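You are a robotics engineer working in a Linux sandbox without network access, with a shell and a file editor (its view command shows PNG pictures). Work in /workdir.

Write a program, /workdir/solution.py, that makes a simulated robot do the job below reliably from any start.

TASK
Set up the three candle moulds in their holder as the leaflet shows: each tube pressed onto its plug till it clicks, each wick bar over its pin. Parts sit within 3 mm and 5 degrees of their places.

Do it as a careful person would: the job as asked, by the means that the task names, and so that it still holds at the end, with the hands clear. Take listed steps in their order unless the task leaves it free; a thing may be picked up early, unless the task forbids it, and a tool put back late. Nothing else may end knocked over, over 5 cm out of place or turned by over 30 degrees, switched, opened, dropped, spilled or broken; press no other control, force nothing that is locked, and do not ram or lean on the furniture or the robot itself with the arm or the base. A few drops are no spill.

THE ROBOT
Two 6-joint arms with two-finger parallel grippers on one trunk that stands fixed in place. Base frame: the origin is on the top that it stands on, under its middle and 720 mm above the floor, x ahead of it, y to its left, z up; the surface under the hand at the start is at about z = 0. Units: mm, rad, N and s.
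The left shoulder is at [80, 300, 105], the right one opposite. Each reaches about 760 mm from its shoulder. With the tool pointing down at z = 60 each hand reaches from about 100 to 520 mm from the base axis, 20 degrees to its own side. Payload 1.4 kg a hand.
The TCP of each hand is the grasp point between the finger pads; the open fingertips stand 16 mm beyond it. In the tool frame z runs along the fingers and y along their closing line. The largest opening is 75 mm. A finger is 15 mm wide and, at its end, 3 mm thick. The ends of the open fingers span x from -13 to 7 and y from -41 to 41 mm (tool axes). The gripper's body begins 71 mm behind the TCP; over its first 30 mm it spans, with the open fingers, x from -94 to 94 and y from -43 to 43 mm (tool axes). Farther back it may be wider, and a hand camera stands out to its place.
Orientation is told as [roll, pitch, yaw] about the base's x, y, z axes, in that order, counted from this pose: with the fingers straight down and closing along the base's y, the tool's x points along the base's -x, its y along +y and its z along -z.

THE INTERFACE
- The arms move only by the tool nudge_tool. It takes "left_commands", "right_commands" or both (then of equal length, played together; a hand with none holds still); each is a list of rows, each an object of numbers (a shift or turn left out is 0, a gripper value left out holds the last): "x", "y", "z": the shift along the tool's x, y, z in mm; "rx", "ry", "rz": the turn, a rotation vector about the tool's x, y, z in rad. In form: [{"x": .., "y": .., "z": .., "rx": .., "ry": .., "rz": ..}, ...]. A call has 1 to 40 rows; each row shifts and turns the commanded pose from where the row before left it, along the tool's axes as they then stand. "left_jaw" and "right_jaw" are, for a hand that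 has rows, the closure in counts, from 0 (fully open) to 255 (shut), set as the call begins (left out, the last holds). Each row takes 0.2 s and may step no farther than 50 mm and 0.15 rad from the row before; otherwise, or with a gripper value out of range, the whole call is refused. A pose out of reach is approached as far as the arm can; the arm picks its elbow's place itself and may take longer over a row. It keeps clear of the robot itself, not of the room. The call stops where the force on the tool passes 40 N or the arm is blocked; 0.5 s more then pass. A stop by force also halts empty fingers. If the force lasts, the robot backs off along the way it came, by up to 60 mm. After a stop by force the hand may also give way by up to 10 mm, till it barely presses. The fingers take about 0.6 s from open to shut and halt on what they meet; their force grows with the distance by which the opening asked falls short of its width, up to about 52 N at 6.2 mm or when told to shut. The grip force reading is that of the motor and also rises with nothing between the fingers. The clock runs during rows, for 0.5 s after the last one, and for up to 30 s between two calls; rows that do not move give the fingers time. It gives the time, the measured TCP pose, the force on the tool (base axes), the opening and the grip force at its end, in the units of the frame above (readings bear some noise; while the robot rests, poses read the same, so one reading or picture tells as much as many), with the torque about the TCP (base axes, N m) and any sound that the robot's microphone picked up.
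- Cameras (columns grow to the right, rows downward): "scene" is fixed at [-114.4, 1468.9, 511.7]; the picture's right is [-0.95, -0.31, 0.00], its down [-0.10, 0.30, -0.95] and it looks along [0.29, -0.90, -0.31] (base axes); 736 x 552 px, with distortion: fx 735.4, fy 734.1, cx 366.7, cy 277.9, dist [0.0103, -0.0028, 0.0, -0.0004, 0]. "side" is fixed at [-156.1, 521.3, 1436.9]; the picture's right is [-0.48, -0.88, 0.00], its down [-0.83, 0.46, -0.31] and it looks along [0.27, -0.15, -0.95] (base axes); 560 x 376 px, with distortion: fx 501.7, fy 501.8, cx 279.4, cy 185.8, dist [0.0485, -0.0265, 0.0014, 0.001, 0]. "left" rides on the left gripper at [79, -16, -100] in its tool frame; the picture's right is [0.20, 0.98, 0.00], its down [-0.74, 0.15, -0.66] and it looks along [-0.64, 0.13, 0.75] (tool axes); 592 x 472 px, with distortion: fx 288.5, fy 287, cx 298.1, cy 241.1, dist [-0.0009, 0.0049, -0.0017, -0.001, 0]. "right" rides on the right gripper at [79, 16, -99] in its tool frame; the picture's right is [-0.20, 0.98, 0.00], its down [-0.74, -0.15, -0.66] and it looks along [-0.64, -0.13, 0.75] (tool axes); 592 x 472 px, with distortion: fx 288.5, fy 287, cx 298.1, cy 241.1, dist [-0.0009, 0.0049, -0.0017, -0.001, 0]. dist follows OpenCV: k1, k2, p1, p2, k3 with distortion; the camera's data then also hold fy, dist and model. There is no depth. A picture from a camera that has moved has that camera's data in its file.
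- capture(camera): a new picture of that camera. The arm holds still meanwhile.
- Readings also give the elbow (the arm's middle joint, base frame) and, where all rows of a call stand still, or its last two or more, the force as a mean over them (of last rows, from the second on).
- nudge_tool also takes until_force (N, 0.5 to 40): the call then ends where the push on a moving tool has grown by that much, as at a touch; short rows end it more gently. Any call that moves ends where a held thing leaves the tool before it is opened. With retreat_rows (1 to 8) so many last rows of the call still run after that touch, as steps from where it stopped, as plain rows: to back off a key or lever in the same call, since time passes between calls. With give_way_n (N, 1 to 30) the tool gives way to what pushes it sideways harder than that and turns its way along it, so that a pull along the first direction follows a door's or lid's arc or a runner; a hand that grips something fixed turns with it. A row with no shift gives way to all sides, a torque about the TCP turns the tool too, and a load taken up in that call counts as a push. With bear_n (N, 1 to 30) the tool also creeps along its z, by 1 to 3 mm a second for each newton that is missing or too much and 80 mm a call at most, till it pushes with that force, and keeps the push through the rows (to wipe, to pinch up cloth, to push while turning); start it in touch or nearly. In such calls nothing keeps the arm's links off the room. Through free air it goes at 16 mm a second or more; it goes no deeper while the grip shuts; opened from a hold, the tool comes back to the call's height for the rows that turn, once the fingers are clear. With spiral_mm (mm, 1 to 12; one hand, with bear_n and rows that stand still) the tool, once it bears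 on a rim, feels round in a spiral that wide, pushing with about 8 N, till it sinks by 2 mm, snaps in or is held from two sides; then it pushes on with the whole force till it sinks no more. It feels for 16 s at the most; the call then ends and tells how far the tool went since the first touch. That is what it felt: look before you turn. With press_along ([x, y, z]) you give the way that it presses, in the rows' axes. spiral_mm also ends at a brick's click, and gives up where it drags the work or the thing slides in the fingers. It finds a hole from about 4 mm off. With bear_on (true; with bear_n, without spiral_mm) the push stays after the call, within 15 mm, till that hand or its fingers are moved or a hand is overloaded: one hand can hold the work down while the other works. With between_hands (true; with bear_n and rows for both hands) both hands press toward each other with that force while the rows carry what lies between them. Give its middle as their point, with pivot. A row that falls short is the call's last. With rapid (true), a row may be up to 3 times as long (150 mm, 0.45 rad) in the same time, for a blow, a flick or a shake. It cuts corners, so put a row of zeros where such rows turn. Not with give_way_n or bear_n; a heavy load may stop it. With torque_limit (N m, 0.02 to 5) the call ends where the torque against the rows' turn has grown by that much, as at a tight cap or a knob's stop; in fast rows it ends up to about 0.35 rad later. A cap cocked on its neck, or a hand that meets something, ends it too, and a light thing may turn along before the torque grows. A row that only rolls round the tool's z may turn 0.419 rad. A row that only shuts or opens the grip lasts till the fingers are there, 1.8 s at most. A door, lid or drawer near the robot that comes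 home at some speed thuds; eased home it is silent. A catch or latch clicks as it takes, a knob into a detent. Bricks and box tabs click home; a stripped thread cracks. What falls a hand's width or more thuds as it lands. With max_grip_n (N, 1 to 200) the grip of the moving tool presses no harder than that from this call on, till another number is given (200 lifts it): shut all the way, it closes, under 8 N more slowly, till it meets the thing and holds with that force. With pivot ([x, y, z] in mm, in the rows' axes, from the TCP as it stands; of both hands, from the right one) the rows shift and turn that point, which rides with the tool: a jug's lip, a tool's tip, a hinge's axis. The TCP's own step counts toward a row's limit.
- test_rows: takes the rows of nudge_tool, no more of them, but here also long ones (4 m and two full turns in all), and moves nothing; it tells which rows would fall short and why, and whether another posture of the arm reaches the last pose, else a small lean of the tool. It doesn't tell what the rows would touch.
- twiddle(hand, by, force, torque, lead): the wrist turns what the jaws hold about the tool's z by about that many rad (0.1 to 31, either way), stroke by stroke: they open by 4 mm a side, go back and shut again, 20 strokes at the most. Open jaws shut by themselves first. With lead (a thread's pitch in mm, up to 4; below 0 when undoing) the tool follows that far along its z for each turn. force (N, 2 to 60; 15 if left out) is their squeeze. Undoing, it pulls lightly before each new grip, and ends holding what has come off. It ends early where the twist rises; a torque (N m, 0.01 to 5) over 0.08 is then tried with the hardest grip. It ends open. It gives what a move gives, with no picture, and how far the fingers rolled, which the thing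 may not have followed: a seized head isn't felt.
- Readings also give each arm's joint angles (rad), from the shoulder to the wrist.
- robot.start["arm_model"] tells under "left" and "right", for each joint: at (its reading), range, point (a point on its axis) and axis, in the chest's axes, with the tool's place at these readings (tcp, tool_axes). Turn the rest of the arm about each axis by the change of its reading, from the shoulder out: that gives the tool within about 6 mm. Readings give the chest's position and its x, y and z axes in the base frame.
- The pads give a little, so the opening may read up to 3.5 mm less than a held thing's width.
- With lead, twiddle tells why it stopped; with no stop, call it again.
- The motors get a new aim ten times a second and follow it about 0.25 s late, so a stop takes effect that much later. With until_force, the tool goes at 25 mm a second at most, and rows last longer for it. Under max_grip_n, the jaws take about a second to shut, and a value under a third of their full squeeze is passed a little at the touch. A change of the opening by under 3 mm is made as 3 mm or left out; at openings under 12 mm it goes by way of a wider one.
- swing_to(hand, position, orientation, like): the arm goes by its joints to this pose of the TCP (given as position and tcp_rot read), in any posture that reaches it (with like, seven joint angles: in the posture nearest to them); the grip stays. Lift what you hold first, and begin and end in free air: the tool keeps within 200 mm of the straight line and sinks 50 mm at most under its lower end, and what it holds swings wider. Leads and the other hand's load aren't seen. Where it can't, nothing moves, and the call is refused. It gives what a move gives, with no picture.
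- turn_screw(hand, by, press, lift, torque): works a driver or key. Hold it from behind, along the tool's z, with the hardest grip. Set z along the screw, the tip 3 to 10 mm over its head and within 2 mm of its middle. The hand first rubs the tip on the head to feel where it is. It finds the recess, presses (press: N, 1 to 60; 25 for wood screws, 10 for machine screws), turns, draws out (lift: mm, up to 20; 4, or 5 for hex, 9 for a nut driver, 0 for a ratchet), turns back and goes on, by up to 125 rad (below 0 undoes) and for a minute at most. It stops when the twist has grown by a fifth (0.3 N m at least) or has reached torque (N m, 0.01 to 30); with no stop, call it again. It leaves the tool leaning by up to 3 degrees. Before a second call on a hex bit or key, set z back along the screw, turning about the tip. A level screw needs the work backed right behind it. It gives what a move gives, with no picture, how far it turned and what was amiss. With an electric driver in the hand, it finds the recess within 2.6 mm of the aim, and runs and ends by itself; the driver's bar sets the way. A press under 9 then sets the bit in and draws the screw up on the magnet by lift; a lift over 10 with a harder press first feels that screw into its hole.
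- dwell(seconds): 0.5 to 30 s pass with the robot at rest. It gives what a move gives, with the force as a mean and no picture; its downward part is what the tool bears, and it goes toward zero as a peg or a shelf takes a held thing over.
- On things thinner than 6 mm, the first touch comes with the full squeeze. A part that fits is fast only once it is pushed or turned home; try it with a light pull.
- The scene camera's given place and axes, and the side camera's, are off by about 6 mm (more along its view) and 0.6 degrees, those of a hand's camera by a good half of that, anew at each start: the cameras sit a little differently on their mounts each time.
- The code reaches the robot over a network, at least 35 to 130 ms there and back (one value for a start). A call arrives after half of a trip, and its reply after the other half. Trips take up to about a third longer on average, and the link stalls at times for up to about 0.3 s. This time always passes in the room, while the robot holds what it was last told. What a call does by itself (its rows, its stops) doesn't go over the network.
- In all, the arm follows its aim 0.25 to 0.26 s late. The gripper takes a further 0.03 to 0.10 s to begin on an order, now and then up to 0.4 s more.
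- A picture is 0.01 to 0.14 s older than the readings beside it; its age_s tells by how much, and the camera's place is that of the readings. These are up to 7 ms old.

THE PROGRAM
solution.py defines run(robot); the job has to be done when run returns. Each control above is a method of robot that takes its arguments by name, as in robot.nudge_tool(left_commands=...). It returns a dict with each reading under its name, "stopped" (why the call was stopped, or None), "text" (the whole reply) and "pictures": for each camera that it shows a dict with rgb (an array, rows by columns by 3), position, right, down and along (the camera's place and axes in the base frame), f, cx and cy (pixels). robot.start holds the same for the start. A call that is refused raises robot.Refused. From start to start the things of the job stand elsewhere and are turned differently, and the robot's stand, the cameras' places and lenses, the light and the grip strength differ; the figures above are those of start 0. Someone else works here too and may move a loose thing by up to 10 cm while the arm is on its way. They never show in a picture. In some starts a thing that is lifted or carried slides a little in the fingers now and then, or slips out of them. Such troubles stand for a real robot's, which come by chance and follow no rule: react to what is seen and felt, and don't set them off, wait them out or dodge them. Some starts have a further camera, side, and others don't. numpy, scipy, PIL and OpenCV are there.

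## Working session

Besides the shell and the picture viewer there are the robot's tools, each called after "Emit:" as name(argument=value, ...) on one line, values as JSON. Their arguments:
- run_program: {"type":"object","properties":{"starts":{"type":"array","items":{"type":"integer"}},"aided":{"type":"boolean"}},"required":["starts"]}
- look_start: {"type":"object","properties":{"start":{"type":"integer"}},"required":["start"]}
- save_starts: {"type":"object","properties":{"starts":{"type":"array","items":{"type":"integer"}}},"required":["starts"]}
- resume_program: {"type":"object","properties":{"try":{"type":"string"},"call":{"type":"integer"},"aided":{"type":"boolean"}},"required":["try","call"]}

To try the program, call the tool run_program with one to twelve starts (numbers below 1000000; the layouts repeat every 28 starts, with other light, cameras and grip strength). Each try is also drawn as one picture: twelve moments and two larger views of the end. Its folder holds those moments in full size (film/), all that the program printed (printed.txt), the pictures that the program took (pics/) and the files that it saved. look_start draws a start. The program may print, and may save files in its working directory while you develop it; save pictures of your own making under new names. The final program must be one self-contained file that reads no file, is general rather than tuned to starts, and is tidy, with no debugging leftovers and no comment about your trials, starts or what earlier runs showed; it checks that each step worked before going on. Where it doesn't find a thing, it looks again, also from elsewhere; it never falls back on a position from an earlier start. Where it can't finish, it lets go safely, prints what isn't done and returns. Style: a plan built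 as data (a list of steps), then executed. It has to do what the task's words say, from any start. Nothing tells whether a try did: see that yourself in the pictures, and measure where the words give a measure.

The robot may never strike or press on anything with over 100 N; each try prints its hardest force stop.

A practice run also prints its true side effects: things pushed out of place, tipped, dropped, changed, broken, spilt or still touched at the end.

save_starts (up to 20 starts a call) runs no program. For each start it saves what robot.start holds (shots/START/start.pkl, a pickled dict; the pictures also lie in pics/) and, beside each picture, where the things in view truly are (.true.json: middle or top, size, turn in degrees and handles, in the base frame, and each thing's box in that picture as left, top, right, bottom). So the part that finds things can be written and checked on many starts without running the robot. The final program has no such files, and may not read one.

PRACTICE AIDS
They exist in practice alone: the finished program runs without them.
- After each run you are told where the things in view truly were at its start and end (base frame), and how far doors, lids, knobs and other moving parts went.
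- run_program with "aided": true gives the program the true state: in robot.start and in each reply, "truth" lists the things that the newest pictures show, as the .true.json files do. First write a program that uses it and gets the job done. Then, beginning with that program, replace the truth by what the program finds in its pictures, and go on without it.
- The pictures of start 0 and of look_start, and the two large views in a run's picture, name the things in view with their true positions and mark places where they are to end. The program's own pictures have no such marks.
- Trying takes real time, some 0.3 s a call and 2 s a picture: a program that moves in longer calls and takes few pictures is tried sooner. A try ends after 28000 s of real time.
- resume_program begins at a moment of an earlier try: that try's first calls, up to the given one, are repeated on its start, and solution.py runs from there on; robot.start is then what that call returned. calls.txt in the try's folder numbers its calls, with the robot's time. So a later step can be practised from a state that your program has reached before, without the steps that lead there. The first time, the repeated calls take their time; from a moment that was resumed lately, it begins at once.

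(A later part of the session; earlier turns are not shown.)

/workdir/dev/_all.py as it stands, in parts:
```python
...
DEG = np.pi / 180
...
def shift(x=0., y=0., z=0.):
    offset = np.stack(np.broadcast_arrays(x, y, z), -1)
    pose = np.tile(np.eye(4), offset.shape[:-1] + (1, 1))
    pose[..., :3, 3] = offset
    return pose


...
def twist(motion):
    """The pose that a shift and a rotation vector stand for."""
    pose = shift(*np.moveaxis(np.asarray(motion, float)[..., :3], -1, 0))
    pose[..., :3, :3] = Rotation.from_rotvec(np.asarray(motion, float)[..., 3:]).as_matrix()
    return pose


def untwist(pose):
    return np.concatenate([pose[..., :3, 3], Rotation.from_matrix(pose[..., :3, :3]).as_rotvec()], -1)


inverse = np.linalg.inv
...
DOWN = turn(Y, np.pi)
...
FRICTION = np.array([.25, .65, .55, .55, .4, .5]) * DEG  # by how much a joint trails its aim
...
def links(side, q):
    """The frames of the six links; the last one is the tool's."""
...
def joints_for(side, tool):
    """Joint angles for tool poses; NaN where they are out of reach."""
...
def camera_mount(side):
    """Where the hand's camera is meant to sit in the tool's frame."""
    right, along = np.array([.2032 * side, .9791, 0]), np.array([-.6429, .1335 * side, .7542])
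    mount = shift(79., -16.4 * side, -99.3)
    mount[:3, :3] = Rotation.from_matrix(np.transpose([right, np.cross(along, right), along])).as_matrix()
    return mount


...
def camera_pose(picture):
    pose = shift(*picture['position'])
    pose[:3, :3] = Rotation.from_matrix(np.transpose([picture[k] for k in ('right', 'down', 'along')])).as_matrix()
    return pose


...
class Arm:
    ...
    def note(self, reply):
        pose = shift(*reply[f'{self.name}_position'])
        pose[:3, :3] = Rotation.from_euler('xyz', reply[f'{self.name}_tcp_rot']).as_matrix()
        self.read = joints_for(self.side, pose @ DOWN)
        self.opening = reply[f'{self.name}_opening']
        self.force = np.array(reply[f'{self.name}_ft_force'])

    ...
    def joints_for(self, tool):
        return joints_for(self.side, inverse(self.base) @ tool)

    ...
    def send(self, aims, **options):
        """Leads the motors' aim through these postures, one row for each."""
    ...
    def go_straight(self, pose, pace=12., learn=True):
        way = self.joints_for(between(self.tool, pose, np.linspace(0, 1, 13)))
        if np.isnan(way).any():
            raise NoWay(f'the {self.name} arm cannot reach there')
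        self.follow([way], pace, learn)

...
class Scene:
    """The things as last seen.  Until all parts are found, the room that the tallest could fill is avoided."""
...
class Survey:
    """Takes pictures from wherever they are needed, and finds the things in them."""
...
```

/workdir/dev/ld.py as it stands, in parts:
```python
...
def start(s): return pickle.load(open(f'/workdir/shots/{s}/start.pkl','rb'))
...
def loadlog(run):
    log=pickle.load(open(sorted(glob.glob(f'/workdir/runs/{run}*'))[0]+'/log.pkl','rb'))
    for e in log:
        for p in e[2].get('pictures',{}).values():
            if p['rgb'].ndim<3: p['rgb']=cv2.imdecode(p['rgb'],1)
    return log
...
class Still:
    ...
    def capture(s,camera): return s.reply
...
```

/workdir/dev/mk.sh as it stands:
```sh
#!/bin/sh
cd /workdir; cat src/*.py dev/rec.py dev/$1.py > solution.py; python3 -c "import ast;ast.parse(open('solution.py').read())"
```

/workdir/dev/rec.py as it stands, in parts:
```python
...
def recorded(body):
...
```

```bash
cd /workdir && cat dev/ld.py dev/rec.py dev/x1.py dev/x3.py dev/p1.py dev/s2.py dev/pics.py; ls runs/011_start0 runs/011_start0/pics | head -80; cat runs/011_start0/printed.txt
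```

```text
import glob,os,pickle,json,sys,time
_src=''.join(open(f).read() for f in sorted(glob.glob('/workdir/src/*.py')))
open('/workdir/dev/_all.py','w').write(_src)
import _all as S
from _all import *
np.set_printoptions(precision=2,suppress=True,linewidth=180)
STARTS=[s for s in sorted(int(x) for x in os.listdir('/workdir/shots')) if os.path.exists(f'/workdir/shots/{s}/start.pkl')]
def start(s): return pickle.load(open(f'/workdir/shots/{s}/start.pkl','rb'))
def truth(s):
    t={}
    for f in glob.glob(f'/workdir/shots/{s}/pics/000_*.true.json'):
        for x in json.load(open(f))['things']: t[x['name']]=x
    return t
def save(f,im): cv2.imwrite(f,np.ascontiguousarray(im[...,::-1]))
def sheet(ims,cols,w=None):
    ims=list(ims)
    if w: ims=[cv2.resize(i,(w,int(i.shape[0]*w/i.shape[1])),interpolation=cv2.INTER_AREA if w<i.shape[1] else cv2.INTER_CUBIC) for i in ims]
    H=max(i.shape[0] for i in ims);W=max(i.shape[1] for i in ims)
    ims=[cv2.copyMakeBorder(i,0,H-i.shape[0],0,W-i.shape[1],0) for i in ims]
    while len(ims)%cols: ims.append(np.zeros_like(ims[0]))
    return np.vstack([np.hstack(ims[i:i+cols]) for i in range(0,len(ims),cols)])
def label(im,t):
    im=np.ascontiguousarray(im);cv2.putText(im,str(t),(3,16),0,.55,(0,0,0),3);cv2.putText(im,str(t),(3,16),0,.55,(255,255,0),1);return im
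def loadlog(run):
    log=pickle.load(open(sorted(glob.glob(f'/workdir/runs/{run}*'))[0]+'/log.pkl','rb'))
    for e in log:
        for p in e[2].get('pictures',{}).values():
            if p['rgb'].ndim<3: p['rgb']=cv2.imdecode(p['rgb'],1)
    return log
class End(BaseException): pass
class Replay:
    class Refused(Exception): pass
    def __init__(s,run,stop=10**9): s.log=loadlog(run);s.start=s.log[0][2];s.i=0;s.stop=stop;s.truth=s.start.get('truth')
    def __getattr__(s,name):
        def call(**kw):
            s.i+=1
            if s.i>=min(len(s.log),s.stop): raise End()
            n,k,r=s.log[s.i]
            if n!=name or set(k)!=set(kw): print('replay diverged at',s.i,n,list(k),name,list(kw));raise End()
            return r
        return call
def overlay(shot,items,k=2,mask=True):
    im=cv2.resize(shot.rgb,None,fx=k,fy=k,interpolation=cv2.INTER_CUBIC)
    if mask: cv2.drawContours(im,[c*k for c in cv2.findContours(shot.free,cv2.RETR_LIST,cv2.CHAIN_APPROX_NONE)[0]],-1,(0,0,255),1)
    for thing,pose,*rest in items:
        sm=shot.visible_edges(thing,pose,rest[0] if rest else ())
        for u in shot.project(apply(pose,sm[:,0])): cv2.circle(im,tuple(np.round((u+.5)*k-.5).astype(int).tolist()),1 if k>1 else 0,(0,255,255),-1)
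    return im
class Still:
    def __init__(s,log): s.start=log[0][2];s.reply=None
    def capture(s,camera): return s.reply
def shots_from(run):
    """scene, survey with all the pictures of a logged run, not yet calibrated"""
    log=loadlog(run);robot=Still(log);scene=Scene(robot);sv=Survey(scene)
    for i,(n,k,r) in enumerate(log[1:],1):
        if n=='capture':
            robot.reply=r;arm=[a for a in scene.arms if a.name==k['camera']]
            sv.shots.append(scene.shoot(arm[0] if arm else k['camera']));sv.shots[-1].call=i
        elif 'left_position' in r:
            for a in scene.arms: a.note(r)
    return scene,sv
def calibrated(run,n=99):
    scene,sv=shots_from(run);c=sv.calibration;sv.shots=sv.shots[:n]
    allshots=sv.shots;sv.shots=[s for s in allshots if not s.arm]+[s for a in scene.arms for s in [s for s in allshots if s.arm is a][:4]]
    for a in scene.arms: c.fit_mount(a,sv.shots_of(a))
    sv.find_furniture();sv.shots=allshots
    for a in scene.arms:
        for sh in sv.shots_of(a): c.sight_holder(sh)
        c.review(a)
    sv.find_furniture()
    for a in scene.arms: sv.choose_home(a)
    return scene,sv
TN={'slim plug':'slim mould plug','middle plug':'middle mould plug','stout plug':'stout mould plug','slim tube':'slim mould tube','middle tube':'middle mould tube','stout tube':'stout mould tube','short bar':'short wick bar','middle bar':'middle wick bar','long bar':'long wick bar'}
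def scene_from_layout(run):
    d=pickle.load(open(f'/workdir/runs/{run}/layout.pkl','rb'));s=int(run.split('start')[1])
    scene=Scene(Still([(0,0,start(s))]))
    for t in [scene.holder,scene.leaflet]+scene.parts: t.pose=d[t.name]
    scene.table=Solid(*d['table']);scene.walls=[Solid(*w) for w in d['walls']]
    sv=Survey(scene)
    for a in scene.arms: sv.choose_home(a)
    return scene
# ---- development only: records every call
import pickle as _pickle, traceback as _tb, time as _time
np.set_printoptions(precision=2, suppress=True, linewidth=180)
class Recorder:
    def __init__(s, robot): s.robot, s.start, s.Refused, s.log, s.truth = robot, robot.start, robot.Refused, [('start', {}, robot.start)], robot.start.get('truth')
    def __getattr__(s, name):
        def call(**kw):
            r = getattr(s.robot, name)(**kw); s.log.append((name, kw, r))
            if r.get('truth'): s.truth = r['truth']
            if r.get('stopped'): print('   [call %d stopped: %s]' % (len(s.log) - 1, r['text'][:300]))
            return r
        return call
def recorded(body):
    def run(robot):
        rec = Recorder(robot); t = _time.process_time()
        try: body(rec)
        except Exception: print(_tb.format_exc())
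        print('calls', len(rec.log), 'cpu', round(_time.process_time() - t))
        for e in rec.log:
            for p in e[2].get('pictures', {}).values(): p['rgb'] = cv2.imencode('.png', p['rgb'])[1]
        _pickle.dump(rec.log, open('log.pkl', 'wb'))
    return run
def body(robot):
    scene=Scene(robot);sv=Survey(scene)
    try: sv.begin()
    finally:
        for a in scene.arms: print(a.name,'off',a.errors[:6]/DEG,'miss',np.array([length(m) for m in sv.calibration.misses(a).values()]),'home',round(a.home[0]/DEG))
        print('holder',untwist(scene.holder.pose),'leaflet',untwist(scene.leaflet.pose),'shots',len(sv.shots))
        print('table',scene.table.half,(inverse(scene.holder.pose)@scene.table.pose)[:2,3])
        print([(p.name,None if p.pose is None else p.pose[:2,3].round().tolist()) for p in scene.parts])
        _pickle.dump({t.name:t.pose for t in [scene.holder,scene.leaflet]+scene.parts}|{'table':tuple(scene.table),'walls':[tuple(w) for w in scene.walls]},open('layout.pkl','wb'))
run=recorded(body)
def body(robot):
    scene=Scene(robot);sv=Survey(scene);sv.begin();h=Handling(sv)
    def where(arm,goal,part,point=np.eye(4)): return (arm.tool@part.grip@point-goal@part.grip@point)[:3,3]
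    def n(): return len(robot.log)
    for k in (2,):
        plug,tube,bar=scene.plugs[k],scene.tubes[k],scene.bars[k]
        seat=scene.holder.pose@shift(plug.mould.pocket_x,0,POCKET_FLOOR)
        move=h.bring(plug,Stop(seat,35.,True));arm=move.arm
        goal=h.line_up(plug,move,scene.holder,14,np.eye(4))
        for z in (8,4,1,-1,-3,-5):
            arm.go_straight(shift(z=z)@goal,4.,learn=z>3);print(n(),'z',z,where(arm,goal,plug),arm.force,arm.heard)
        h.let_go(arm,move.target.opening)
        shot=scene.shoot(arm);h.see(shot,scene.holder,scene.holder.pose);h.see(shot,plug,seat);plug.pose=seat
        seat=seat@shift(z=FLANGE+tube.half)
        move=h.bring(tube,Stop(seat,2*tube.half+PIN_OVER_TUBE+15,True));arm=move.arm
        bottom=shift(z=-tube.half)
        goal=h.line_up(tube,move,plug,16,bottom)
        for z in (10,7,4,2,0):
            arm.go_straight(shift(z=z)@goal,4.,learn=z>8);print(n(),'z',z,where(arm,goal,tube,bottom),arm.force,arm.heard)
        aim=arm.aim;fr=arm.frames(arm.joints)
        give=joint_torques(arm.side,fr,(arm.tool@tube.grip@bottom)[:3,3],np.array([0,0,-1.]))/STIFFNESS
        print('give',give/DEG)
        for f in range(3,34,3):
            try: arm.send(np.linspace(arm.aim,aim+f*give,3)[1:])
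            except Trouble as t: print(t);break
            print(n(),'f',f,where(arm,goal,tube,bottom),untwist(arm.tool@inverse(goal))[3:]/DEG,arm.force,arm.heard)
            if f in (6,15,24,33): h.see_held(scene.shoot(arm))
        print(robot.log[-2][2]['text'])
        arm.send(np.linspace(arm.aim,aim,6)[1:]);print(n(),'back',where(arm,goal,tube,bottom),arm.force,arm.heard)
        h.let_go(arm,move.target.opening)
        shot=scene.shoot(arm);h.see(shot,scene.holder,scene.holder.pose);h.see(shot,tube,seat);tube.pose=seat
        seat=seat@shift(z=tube.half-BAR_FOOT+3)
        move=h.bring(bar,Stop(seat,43.,True));arm=move.arm
        goal=h.line_up(bar,move,tube,25,shift(z=BAR_FOOT))
        for z in (19,15,9,3,0,-2):
            arm.go_straight(shift(z=z)@goal,4.,learn=z>20);print(n(),'z',z,where(arm,goal,bar),arm.force,arm.heard)
        h.let_go(arm,move.target.opening)
        shot=scene.shoot(arm);h.see(shot,bar,seat)
run=recorded(body)
from ld import *
for run in sys.argv[1:]:
    scene=scene_from_layout(run);pl=Planner(scene)
    if any(p.pose is None for p in scene.parts): continue
    print(run)
    seats={}
    for pg,tb,br in zip(scene.plugs,scene.tubes,scene.bars):
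        s=scene.holder.pose@shift(pg.mould.pocket_x,0,POCKET_FLOOR);seats[pg]=Stop(s,35.,True)
        s=s@shift(z=FLANGE+tb.half);seats[tb]=Stop(s,2*tb.half+PIN_OVER_TUBE+15,True)
        seats[br]=Stop(s@shift(z=tb.half-BAR_FOOT+3),43.,True)
    for p in scene.parts:
        t=time.time();out=[]
        for _ in range(4):
            try: m=pl.next_move(p,seats[p])
            except Trouble: out.append('FAIL');p.pose=seats[p].pose;break
            out.append(f"{m.arm.name[0]} h{m.hold[2,3]:.0f} t{np.arctan2(m.hold[0,2],-m.hold[2,2])/DEG:.0f} c{pl.debug[0]:.0f}"+('' if m.stop.is_seat else f" ->{m.stop.pose[:3,3].round()}"))
            p.pose=m.stop.pose
            if m.stop.is_seat: break
        print('  ',p.name,' | '.join(out),round(time.time()-t))
from ld import *
for run in sys.argv[1:]:
    t=time.time();scene,sv=calibrated(run);c=sv.calibration
    print(run,'holder',untwist(scene.holder.pose),time.time()-t)
    for a in scene.arms: print(a.name,a.errors[:6]/DEG,a.errors[18:21],a.errors[21:23]/DEG,np.array([length(m) for m in c.misses(a).values()]))
    t=time.time();sv.find_parts(sv.shots_of(*scene.arms));print('find',time.time()-t)
    tr=truth(int(run.split('start')[1]))
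    for p in scene.parts:
        x=tr[TN[p.name]]
        near=sorted([f for f in sv.finds if f.part.colour==p.colour and length(f.pose[:2,3]-x['centre'][:2])<35],key=lambda f:-f.score)
        best={}
        for f in near: best.setdefault((f.part.name,round(f.pose[2,2])),round(float(f.score),2))
        print(' ',p.name,None if p.pose is None else p.pose[:2,3]-x['centre'][:2],best)
    print('  false',[(f.part.name,f.pose[:2,3].round(),round(f.score,2)) for f in sv.finds if f.score>.45 and min(length(f.pose[:2,3]-x['centre'][:2]) for x in tr.values())>35][:5])
from ld import *
log=loadlog(sys.argv[1]);a,b=int(sys.argv[2]),int(sys.argv[3]);cols=int(sys.argv[4]) if len(sys.argv)>4 else 4
ims=[label(p['rgb'].copy(),f'{i} {n}') for i,e in enumerate(log) if a<=i<=b and e[0]=='capture' for n,p in e[2]['pictures'].items()]
save('pics/a.png',sheet(ims,cols,1800//cols if cols>3 else None))
runs/011_start0:
calls.txt
film
film.png
log.pkl
pics
printed.txt
solution.py

runs/011_start0/pics:
000_left.json
000_left.png
000_right.json
000_right.png
000_scene.json
000_scene.png
000_side.json
000_side.png
001_left.json
001_left.png
004_right.json
004_right.png
008_scene.json
008_scene.png
009_side.json
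009_side.png
011_left.json
011_left.png
014_left.json
014_left.png
016_left.json
016_left.png
019_right.json
019_right.png
021_right.json
021_right.png
024_right.json
024_right.png
030_left.json
030_left.png
032_left.json
032_left.png
035_left.json
035_left.png
040_right.json
040_right.png
043_right.json
043_right.png
046_right.json
046_right.png
048_right.json
048_right.png
051_right.json
051_right.png
055_left.json
055_left.png
058_left.json
058_left.png
062_left.json
062_left.png
065_left.json
065_left.png
068_left.json
068_left.png
071_left.json
071_left.png
077_left.json
077_left.png
082_left.json
082_left.png
085_left.json
085_left.png
087_left.json
087_left.png
093_left.json
093_left.png
098_left.json
098_left.png
103_left.json
103_left.png
   inspect stout plug [('slim plug', np.float64(0.47)), ('middle plug', np.float64(0.68)), ('stout plug', np.float64(0.9))] [-0.85 -1.92]
 move stout plug left hold [ 0.  0. 52.] 20 to [330.63 104.93  12.  ] True (np.float64(12.252380952380953), np.int32(1), np.int32(-9999), np.float64(12.252380952380953))
   see stout plug 0.77 108 [ 0.2   0.25  0.62  0.25  0.15 -0.08]
   see stout plug 0.73 98 [ 1.63 -1.14  0.3   0.03  0.16  0.01]
   opening 2.2
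   held stout plug 0.76 72 [-0.83  0.08  0.49  0.06  0.31 -0.02]
   held stout plug 0.77 74 [ 0.09  0.06 -0.    0.07  0.06 -0.03]
   held stout plug 0.78 75 [-0.13 -0.05  0.27 -0.1   0.25  0.04]
   see holder 1.0 62 [-0.68  0.48 -0.17  0.05  0.07  0.05]
   miss [-0.87 -0.09 -0.45]
   held stout plug 0.78 75 [ 0.06  0.01 -0.07  0.01 -0.09 -0.01]
   see holder 1.0 61 [-0.2  -0.08 -0.12  0.06  0.04  0.01]
   miss [-1.4   1.95 -0.56]
   held stout plug 0.78 75 [-0.07  0.09  0.14  0.13  0.09 -0.05]
   see holder 1.0 62 [-0.36 -0.79  0.32 -0.01 -0.1  -0.07]
   miss [ 0.33  0.87 -0.74]
   held stout plug 0.77 75 [-0.05 -0.04  0.1  -0.    0.05  0.  ]
   see holder 1.0 61 [-0.25 -0.05 -0.33  0.04  0.07 -0.1 ]
   miss [ 0.66 -0.05  0.27]
85 z 8 [-0.28  0.81  6.89] [ 0.6 -0.3  1.1] 
86 z 4 [-0.9   0.42  4.59] [ 1.9 -0.3 -0.9] 
87 z 1 [0.14 0.61 2.41] [-0.2 -0.7  2.8] 
88 z -1 [ 0.14 -0.45  2.29] [-0.6  0.8  4.5] 
89 z -3 [ 0.05 -0.74  2.28] [ 1.  -1.2  5.8] 
90 z -5 [0.61 0.01 2.09] [ 1.  -0.5  8. ] 
   see holder 0.96 73 [-0.5   0.66  0.17  0.1   0.15  0.03]
   see stout plug 0.86 97 [-0.87  1.    2.13  0.16  0.24 -0.01]
   inspect stout tube [('slim tube', np.float64(0.37)), ('slim tube', np.float64(0.43)), ('middle tube', np.float64(0.41)), ('middle tube', np.float64(0.51)), ('stout tube', np.float64(0.44)), ('stout tube', np.float64(0.85))] [1.61 2.02]
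 move stout tube right hold [3.35 0.   0.72] -42 to [160. -80.  35.] False (np.float64(22.877098874530535), np.int32(4), np.int32(1), np.float64(10.8496026669749))
   see stout tube 0.82 111 [-1.85 -1.62  1.5   0.02  0.06 -0.18]
   see stout tube 0.9 114 [ 0.16 -0.09  0.02 -0.05 -0.24 -0.59]
   opening 54.3
   held stout tube 0.98 53 [-0.42  0.21 -0.49  0.07 -0.24  0.09]
   held stout tube 1.0 54 [ 0.17  0.05 -0.01 -0.04  0.35 -0.03]
   inspect stout tube [] None
   missing ['stout tube']
   missing ['stout tube']
   missing ['stout tube']
   missing ['stout tube']
   missing ['stout tube']
   missing ['stout tube']
   missing ['stout tube']
   missing ['stout tube']
   missing ['stout tube']
   missing ['stout tube']
   missing ['stout tube']
   missing ['stout tube']
   missing ['stout tube']
   missing ['stout tube']
Traceback (most recent call last):
  File "solution.py", line 1481, in run
    try: body(rec)
         ~~~~^^^^^
  File "solution.py", line 1502, in body
    move=h.bring(tube,Stop(seat,2*tube.half+PIN_OVER_TUBE+15,True));arm=move.arm
  File "solution.py", line 1455, in bring
    self.survey.inspect(part, move.arm, move.arm.joints_for(move.source.pose @ move.hold @ shift(z=-BACK_OFF)))
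    ~~~~~~~~~~~~~~~~~~~^^^^^^^^^^^^^^^^^^^^^^^^^^^^^^^^^^^^^^^^^^^^^^^^^^^^^^^^^^^^^^^^^^^^^^^^^^^^^^^^^^^^^^^^
  File "solution.py", line 1245, in inspect
    self.search(since, lambda cells: .05 + np.exp(-(length(cells - middle) / 160) ** 2))
    ~~~~~~~~~~~^^^^^^^^^^^^^^^^^^^^^^^^^^^^^^^^^^^^^^^^^^^^^^^^^^^^^^^^^^^^^^^^^^^^^^^^^
  File "solution.py", line 1225, in search
    raise Trouble(f'not found: {", ".join(missing)}')
<run_path>.Trouble: not found: stout tube

calls 145 cpu 58
```

View /workdir/runs/011_start0/film.png

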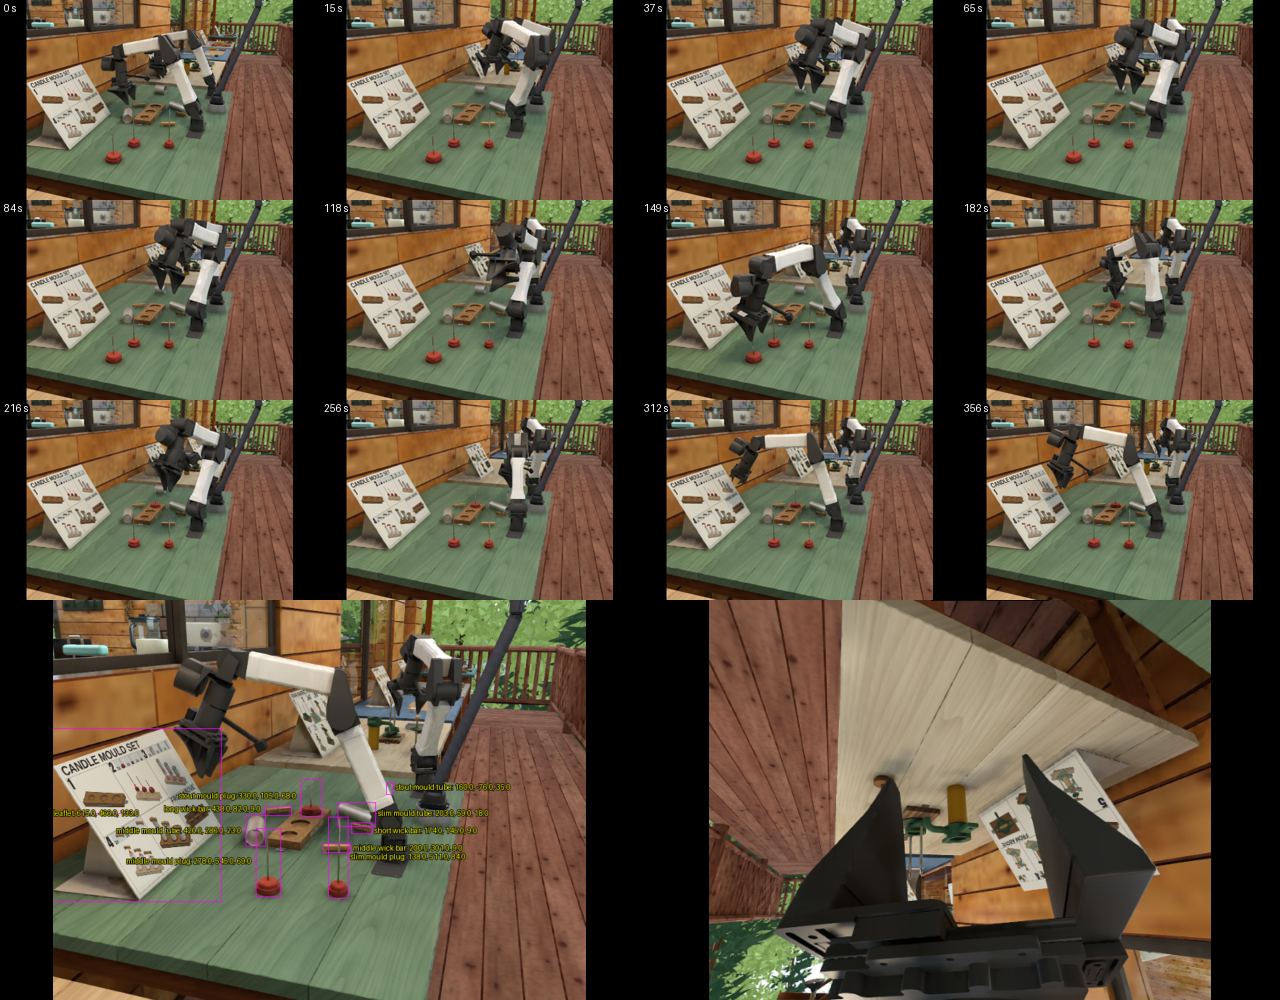

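```bash
cd /workdir && python3 dev/pics.py 011 98 145 4 && cat dev/t.py && cat shots/0/pics/000_scene.true.json | head -c 3000
```

```text
from ld import *
log=loadlog('011_start0')
def ridge(rgb):
    g=np.log(cv2.GaussianBlur(rgb.astype(np.float32),(0,0),.6)[...,[0,2]].mean(2)+12)
    return cv2.morphologyEx(g,cv2.MORPH_TOPHAT,cv2.getStructuringElement(cv2.MORPH_ELLIPSE,(7,7)))
ims=[log[i][2]['pictures']['left']['rgb'][:330,150:500] for i in (114,116,118,120,122)]
ims2=[np.dstack([np.clip(ridge(i)*600,0,255).astype(np.uint8)]*3) for i in ims]
save('pics/a.png',sheet(ims+ims2,5))
{"time_s": 0.0, "things": [{"name": "slim mould plug", "centre": [138.0, 511.0, 84.0], "size": [40.0, 40.0, 167.0], "yaw": -177.0, "tilt": 0, "foot_top_z": [0.0, 167.0], "box": [380, 299, 407, 411]}, {"name": "short wick bar", "centre": [174.0, 145.0, 9.0], "size": [54.0, 14.0, 17.0], "yaw": -10.0, "tilt": 0, "foot_top_z": [0.0, 17.0], "box": [412, 307, 440, 322]}, {"name": "middle mould plug", "centre": [278.0, 545.0, 69.0], "size": [50.0, 50.0, 137.0], "yaw": -50.0, "tilt": 0, "foot_top_z": [0.0, 137.0], "box": [280, 315, 314, 409]}, {"name": "middle wick bar", "centre": [200.0, 301.0, 9.0], "size": [64.0, 14.0, 17.0], "yaw": -161.0, "tilt": 0, "foot_top_z": [0.0, 17.0], "box": [373, 336, 410, 348]}, {"name": "stout mould plug", "centre": [304.0, 676.0, 54.0], "size": [60.0, 60.0, 107.0], "yaw": 160.0, "tilt": 0, "foot_top_z": [0.0, 107.0], "box": [218, 368, 264, 453]}, {"name": "long wick bar", "centre": [438.0, 82.0, 9.0], "size": [74.0, 14.0, 17.0], "yaw": 37.0, "tilt": 0, "foot_top_z": [0.0, 17.0], "box": [293, 284, 329, 297]}, {"name": "slim mould tube", "centre": [203.0, 59.0, 18.0], "size": [35.0, 35.0, 130.0], "yaw": 148.0, "tilt": 90, "foot_top_z": [0.0, 35.0], "box": [393, 279, 441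, 312]}, {"name": "middle mould tube", "centre": [420.0, 286.0, 23.0], "size": [45.0, 45.0, 100.0], "yaw": -69.0, "tilt": 90, "foot_top_z": [0.0, 45.0], "box": [266, 297, 293, 339]}, {"name": "stout mould tube", "centre": [402.0, -235.0, 27.0], "size": [55.0, 55.0, 70.0], "yaw": -11.0, "tilt": 90, "foot_top_z": [0.0, 55.0], "box": [353, 233, 389, 259]}, {"name": "leaflet", "centre": [615.0, 466.0, 133.0], "size": [420.0, 193.0, 265.0], "yaw": -85.0, "tilt": 0, "foot_top_z": [0.0, 265.0], "box": [-1, 177, 232, 416]}]}
```

View /workdir/pics/a.png

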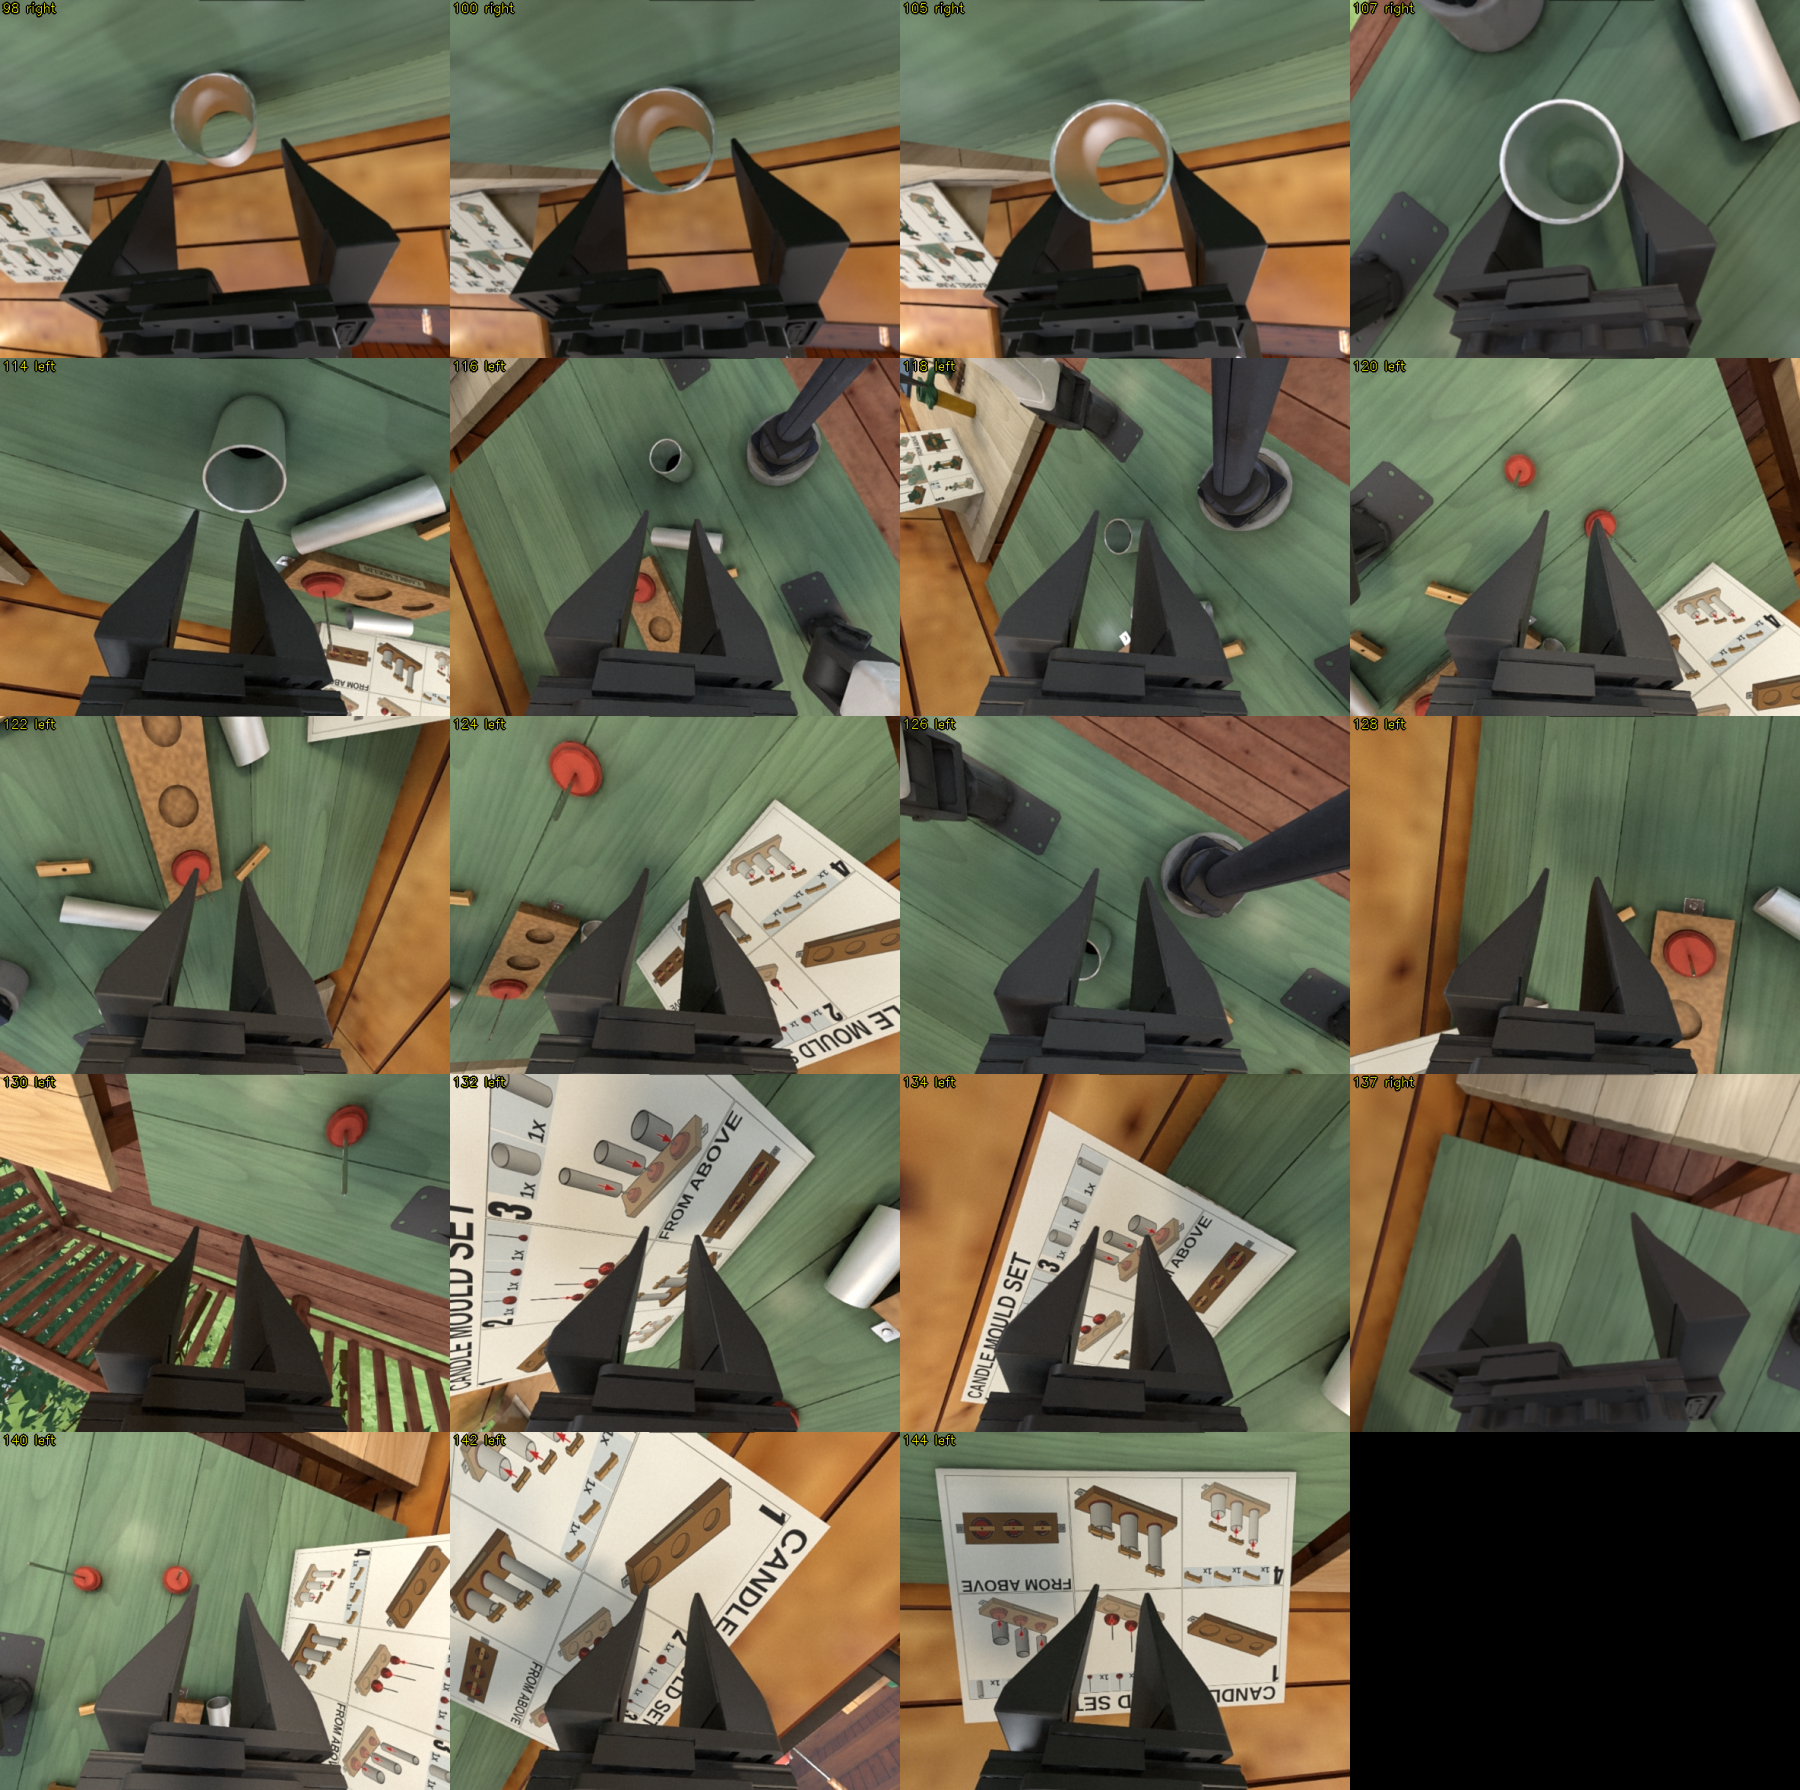

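```bash
cd /workdir && cat > dev/t.py <<'E'
from ld import *
log=loadlog('011_start0')
name='left';side=1
def pose(r):
    p=shift(*r[name+'_position']);p[:3,:3]=Rotation.from_euler('xyz',r[name+'_tcp_rot']).as_matrix();return p@DOWN
cmd=pose(log[0][2]);prev=None
for i,(n,k,r) in enumerate(log[:96]):
    if n=='nudge_tool' and name+'_commands' in k:
        for row in k[name+'_commands']: cmd=cmd@twist([row[c] for c in ('x','y','z','rx','ry','rz')])
        q=joints_for(side,pose(r));a=joints_for(side,cmd)
        if i>58: print(i,len(k[name+'_commands']),round(r['clock'],1),'dq',(q-prev)/DEG,'daim',(a-pa)/DEG,'trail',(a-q)/DEG)
        prev=q;pa=a
    elif n=='capture' and i>58 and k['camera']==name:
        c=camera_pose(r['pictures'][name]);t=c@inverse(camera_mount(side))
        print('   cap',list(r.keys()),(joints_for(side,t)-prev)/DEG)
print(log[90][2]['text']);print({k:v for k,v in log[90][2].items() if k!='text'})
E
python3 dev/t.py
```

```text
   cap ['stopped', 'text', 'taken', 'pictures'] [-0.09 -0.02 -0.03  0.06 -0.05 -0.07]
60 5 160.6 dq [ 0.85  0.84  2.07 -2.86  0.13  1.06] daim [ 0.94  0.99  2.29 -3.37  0.35  1.91] trail [ 0.23  0.45  0.79 -0.52  0.38  0.63]
61 3 161.8 dq [ 0.04  0.13  0.23 -0.4   0.03  0.16] daim [ 0.06  0.1   0.21 -0.4   0.11  0.13] trail [ 0.25  0.42  0.77 -0.52  0.45  0.6 ]
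62 5 163.7 dq [ 0.08  0.03 -0.04  0.03  0.34  0.17] daim [ 0.  0. -0.  0.  0.  0.] trail [ 0.17  0.39  0.81 -0.55  0.11  0.43]
63 6 165.5 dq [ 0.1  -0.03 -7.26  7.65 -0.09  0.43] daim [ 0.12 -0.18 -9.18  8.97  0.01  0.22] trail [ 0.2   0.24 -1.1   0.77  0.21  0.22]
   cap ['stopped', 'text', 'taken', 'pictures'] [-0.11  0.05 -0.1   0.04 -0.03 -0.1 ]
65 30 172.4 dq [ 91.28 -24.68  33.14  -3.36  -3.7  -14.21] daim [ 91.43 -25.61  34.41  -4.44  -3.56 -14.77] trail [ 0.34 -0.69  0.18 -0.3   0.35 -0.33]
   cap ['stopped', 'text', 'taken', 'pictures'] [ 0.05 -0.15  0.18 -0.1   0.05  0.07]
67 4 174.0 dq [-0.15  0.03  3.65 -4.19 -0.6  -0.57] daim [-0.56 -0.13  3.99 -4.76 -1.4  -0.29] trail [-0.06 -0.85  0.52 -0.87 -0.44 -0.05]
   cap ['stopped', 'text', 'taken', 'pictures'] [ 0.04 -0.19  0.22 -0.13  0.06  0.09]
69 3 175.4 dq [-0.07 -0.45  0.81 -0.99 -0.03  0.14] daim [-0.18 -0.33  0.35 -0.38 -0.14  0.44] trail [-0.17 -0.73  0.06 -0.27 -0.56  0.25]
70 3 176.6 dq [-0.18  0.09 -0.25  0.68 -0.19 -0.08] daim [-0.08  1.08 -1.5   1.51 -0.06 -0.4 ] trail [-0.07  0.25 -1.2   0.55 -0.44 -0.08]
71 3 177.8 dq [ 0.23 -0.01 -0.58 -0.36  0.33 -0.06] daim [ 0.46 -0.02 -0.14 -1.11  0.91  0.03] trail [ 0.16  0.23 -0.76 -0.2   0.15  0.  ]
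72 4 179.2 dq [-0.13 -0.05  0.72  0.11 -0.03  0.15] daim [-0.4  -0.02  1.31  0.96 -0.83  0.34] trail [-0.11  0.26 -0.17  0.65 -0.65  0.19]
73 3 180.5 dq [-0.13  0.15 -0.3   0.5  -0.18 -0.18] daim [-0.02  0.03 -0.98  0.05 -0.15 -0.34] trail [ 0.    0.14 -0.86  0.2  -0.62  0.03]
   cap ['stopped', 'text', 'taken', 'pictures'] [ 0.06 -0.24  0.24 -0.09  0.08  0.07]
75 3 181.9 dq [ 0.2  -0.09 -0.24 -0.17  0.11  0.09] daim [ 0.39 -1.01  0.79 -0.94  0.91  0.37] trail [ 0.2  -0.78  0.17 -0.56  0.17  0.32]
76 3 183.1 dq [-0.06 -0.01  0.14 -0.28 -0.07 -0.11] daim [ 0.   -0.03  0.22 -0.26 -0.02  0.09] trail [ 0.26 -0.8   0.25 -0.54  0.22  0.53]
77 3 184.3 dq [ 0.11 -0.1   0.3  -0.17  0.12  0.2 ] daim [-0.   -0.02  0.11 -0.04  0.    0.18] trail [ 0.15 -0.72  0.07 -0.41  0.11  0.51]
   cap ['stopped', 'text', 'taken', 'pictures'] [ 0.   -0.09  0.08  0.04  0.   -0.04]
79 3 185.8 dq [ 0.07 -0.04 -0.05  0.03 -0.22  0.25] daim [ 0.09 -0.19 -0.02 -0.02 -0.82  0.16] trail [ 0.17 -0.86  0.09 -0.47 -0.49  0.42]
80 3 187.0 dq [-0.08 -0.3   0.24 -0.31  0.07 -0.  ] daim [ 0.01 -0.06  0.03 -0.03  0.74 -0.49] trail [ 0.26 -0.62 -0.12 -0.18  0.18 -0.07]
81 3 188.2 dq [ 0.07 -0.03  0.1  -0.13  0.08 -0.07] daim [-0.    1.11 -0.95  0.72  0.05 -0.06] trail [ 0.19  0.52 -1.17  0.68  0.15 -0.05]
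82 3 189.4 dq [-0.01  0.08 -0.08  0.12 -0.04 -0.05] daim [ 0.02  0.21 -0.25  0.31 -0.02 -0.  ] trail [ 0.21  0.64 -1.34  0.87  0.17 -0.01]
   cap ['stopped', 'text', 'taken', 'pictures'] [ 0.05 -0.14  0.1  -0.01  0.08  0.02]
84 5 191.3 dq [ 0.01  0.6   0.95 -1.02  0.06 -0.  ] daim [ 0.01  0.31  2.46 -2.28 -0.03  0.52] trail [ 0.21  0.35  0.17 -0.39  0.08  0.51]
85 4 192.7 dq [ 0.07 -0.13  0.7  -0.76 -0.06  0.13] daim [ 0.03 -1.09  0.77 -1.02 -0.68  0.06] trail [ 0.17 -0.61  0.24 -0.65 -0.54  0.45]
86 4 194.1 dq [-0.25  0.08  0.44 -0.65 -0.2  -0.13] daim [-0.31  1.21  0.6  -0.91 -0.03 -0.55] trail [ 0.11  0.51  0.4  -0.91 -0.37  0.03]
87 4 195.5 dq [ 0.22  0.04 -0.03 -0.12  0.1   0.08] daim [ 0.28  0.1   0.35 -0.45  0.7   0.51] trail [ 0.18  0.57  0.78 -1.24  0.23  0.47]
88 5 197.2 dq [ 0.06 -0.01  0.01 -0.06  0.02  0.18] daim [ 0.01  0.1   0.35 -0.45  0.    0.02] trail [ 0.13  0.67  1.12 -1.62  0.21  0.31]
89 5 198.9 dq [-0.14  0.1  -0.09  0.09  0.02 -0.11] daim [-0.28  0.1   0.34 -0.45  0.   -0.52] trail [-0.01  0.67  1.55 -2.16  0.18 -0.1 ]
90 5 201.2 dq [-0.04 -0.09 -0.    0.12 -0.13 -0.05] daim [ 0.  0. -0. -0.  0.  0.] trail [ 0.03  0.76  1.55 -2.28  0.32 -0.05]
91 8 203.4 dq [-3.43 -2.09 -9.57 12.87 -0.03 -3.4 ] daim [ -3.54  -3.53 -12.08  15.76  -1.19  -3.62] trail [-0.08 -0.67 -0.96  0.61 -0.84 -0.27]
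   cap ['stopped', 'text', 'taken', 'pictures'] [ 0.08 -0.16  0.17 -0.07  0.1   0.08]
93 32 211.4 dq [-89.67 -33.14   1.56  11.23  19.6   72.72] daim [-89.61 -32.78   2.75  11.39  20.79  73.62] trail [-0.02 -0.32  0.23  0.77  0.35  0.63]
clock: 201.2
left_position: [329.1, 104.2, 66.9]
left_tcp_rot: [0.002, -0.367, -1.812]
left_ft_force: [0.4, 0.1, 0.6]
left_mean force: [0.52, -0.16, 0.22]
left_torque: [-0.02, 0.02, 0.01]
left_opening: 27.3
left_gripper_force: 0.1
left_joint angles: [0.578, 0.188, 0.0, 1.833, 0.991, 1.227, -1.211]
left_elbow: [118.3, 261.9, 363.8]
right_position: [156.3, -467.7, 243.0]
right_tcp_rot: [0.004, -0.461, -1.061]
right_ft_force: [0.1, 0.4, -0.8]
right_mean force: [-0.1, -0.01, -0.61]
right_torque: [-0.07, -0.01, -0.01]
right_opening: 75.0
right_gripper_force: 0.0
right_joint angles: [-1.051, -0.424, 0.0, 1.684, 1.421, 1.573, 0.009]
right_elbow: [16.2, -223.1, 346.0]
left joints allow a turn about the tool's z of: [0.698, -3.491]
chest position: [0.1, 0.3, 104.9]
chest axes: [[1.0, 0.0, 0.0], [0.0, 1.0, 0.0], [0.0, 0.0, 1.0]]
{'stopped': None, 'clock': 201.2, 'left_position': [329.1, 104.2, 66.9], 'left_tcp_rot': [0.002, -0.367, -1.812], 'left_ft_force': [0.4, 0.1, 0.6], 'left_mean force': [0.52, -0.16, 0.22], 'left_torque': [-0.02, 0.02, 0.01], 'left_opening': 27.3, 'left_gripper_force': 0.1, 'left_joint angles': [0.578, 0.188, 0.0, 1.833, 0.991, 1.227, -1.211], 'left_elbow': [118.3, 261.9, 363.8], 'right_position': [156.3, -467.7, 243.0], 'right_tcp_rot': [0.004, -0.461, -1.061], 'right_ft_force': [0.1, 0.4, -0.8], 'right_mean force': [-0.1, -0.01, -0.61], 'right_torque': [-0.07, -0.01, -0.01], 'right_opening': 75.0, 'right_gripper_force': 0.0, 'right_joint angles': [-1.051, -0.424, 0.0, 1.684, 1.421, 1.573, 0.009], 'right_elbow': [16.2, -223.1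, 346.0], "left joints allow a turn about the tool's z of": [0.698, -3.491], 'chest position': [0.1, 0.3, 104.9], 'chest axes': [[1.0, 0.0, 0.0], [0.0, 1.0, 0.0], [0.0, 0.0, 1.0]], 'pictures': {}}
```

```bash
cd /workdir && cat > dev/x4.py <<'E'
def body(robot):
    scene=Scene(robot);sv=Survey(scene)
    arm=scene.arms[0]
    p=robot.start['pictures']['left'];print({k:v for k,v in p.items() if k!='rgb'})
    mount=inverse(links(1,arm.read)[5])@camera_pose(p);print('mount',untwist(inverse(camera_mount(1))@mount)*[1,1,1,57,57,57])
    def show(t): print(t,robot.log[-1][2].get('clock'),'q',(arm.read-q0)/DEG,'trail',(arm.aim-arm.read)/DEG)
    def cap():
        p=robot.capture(camera='left')['pictures']['left'];print('  cap',(joints_for(1,camera_pose(p)@inverse(mount))-q0)/DEG,p.get('age_s'))
    q0=arm.read+np.array([0,-8,-5,5,0,0])*DEG
    arm.go_straight(shift(z=90)@arm.tool);arm.send(np.linspace(arm.aim,q0-3*DEG,6)[1:]);arm.send(np.linspace(arm.aim,q0,4)[1:]);show('moved')
    cap();cap()
    for s in (.5,.5,.5,1,2,5,15):
        arm.note(robot.dwell(seconds=s));show(f'dwell {s}')
    for k in range(8):
        arm.send((arm.aim+.1*DEG)[None]);show('+.1')
    for k in range(12):
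        arm.send((arm.aim-.15*DEG)[None]);show('-.15')
    cap()
    for k in range(2):
        arm.note(robot.dwell(seconds=2));show(f'dwell 2')
    for sign in (1,-1,1):
        amp=np.repeat(np.linspace(1.6,.5,8)*(-1)**np.arange(8)*sign,2)
        arm.send(np.vstack([q0+amp[:,None]*FRICTION,q0,q0]));show('dither');cap()
run=recorded(body)
E
dev/mk.sh x4
```

```text
(no output)
```

Emit:
run_program(starts=[4])

```text
start 4: the program ran to its end; ended at 2 s after 1 calls; force stops 0; side effects: none; picture: runs/012_start4/film.png
truly, at the start (base frame, mm): slim mould plug middle [522.0, 232.0, 84.0], turned -51.0 degrees; short wick bar middle [85.0, 123.0, 9.0], turned -15.0 degrees; middle mould plug middle [692.0, 373.0, 69.0], turned 131.0 degrees; middle wick bar middle [142.0, 199.0, 9.0], turned 67.0 degrees; stout mould plug middle [605.0, 326.0, 54.0], turned 175.0 degrees; long wick bar middle [267.0, 235.0, 9.0], turned -161.0 degrees; slim mould tube middle [399.0, 119.0, 18.0], turned -138.0 degrees; middle mould tube middle [292.0, -6.0, 23.0], turned 150.0 degrees; stout mould tube middle [188.0, -89.0, 27.0], turned -7.0 degrees; leaflet middle [703.0, 111.0, 133.0], turned -126.0 degrees
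truly, at the end (base frame, mm): slim mould plug middle [522.0, 232.0, 84.0], turned -51.0 degrees; short wick bar middle [85.0, 123.0, 9.0], turned -15.0 degrees; middle mould plug middle [692.0, 373.0, 69.0], turned 131.0 degrees; middle wick bar middle [142.0, 199.0, 9.0], turned 67.0 degrees; stout mould plug middle [605.0, 326.0, 54.0], turned 175.0 degrees; long wick bar middle [267.0, 235.0, 9.0], turned -161.0 degrees; slim mould tube middle [399.0, 119.0, 18.0], turned -138.0 degrees; middle mould tube middle [292.0, -6.0, 23.0], turned 150.0 degrees; stout mould tube middle [188.0, -89.0, 27.0], turned -7.0 degrees; leaflet middle [703.0, 111.0, 133.0], turned -126.0 degrees
{'position': array([322.2, 280.7, 212.8]), 'right': array([-0.21,  0.98, -0.  ]), 'down': array([0.75, 0.16, 0.65]), 'along': array([ 0.63,  0.13, -0.76]), 'f': 288.5, 'cx': 298.1, 'cy': 241.1, 'fy': 287.0, 'dist': array([-0.,  0., -0., -0.,  0.]), 'model': 'radial', 'age_s': 0.128}
mount [ 1.04  0.    3.08  0.05 -0.03 -0.01]
Traceback (most recent call last):
  File "solution.py", line 1481, in run
    try: body(rec)
         ~~~~^^^^^
  File "solution.py", line 1497, in body
    arm.go_straight(shift(z=90)@arm.tool);arm.send(np.linspace(arm.aim,q0-3*DEG,6)[1:]);arm.send(np.linspace(arm.aim,q0,4)[1:]);show('moved')
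    ~~~~~~~~~~~~~~~^^^^^^^^^^^^^^^^^^^^^^
  File "solution.py", line 796, in go_straight
    self.follow([way], pace, learn)
    ~~~~~~~~~~~^^^^^^^^^^^^^^^^^^^^
  File "solution.py", line 786, in follow
    self.send(np.array(aims + aims[-1:]))
    ~~~~~~~~~^^^^^^^^^^^^^^^^^^^^^^^^^^^^
  File "solution.py", line 765, in send
    raise Trouble(f'the {self.name} arm was stopped: {stopped}')
<run_path>.Trouble: the left arm was stopped: out of reach

calls 2 cpu 0
```

```bash
cd /workdir && sed -i 's/arm.go_straight(shift(z=90)@arm.tool);/sv.rise(arm);q0=np.array([20,5,95,60,80,30])*DEG;arm.follow([np.linspace(arm.joints,q0-3*DEG,9)]);/' dev/x4.py && dev/mk.sh x4
```

```text
(no output)
```

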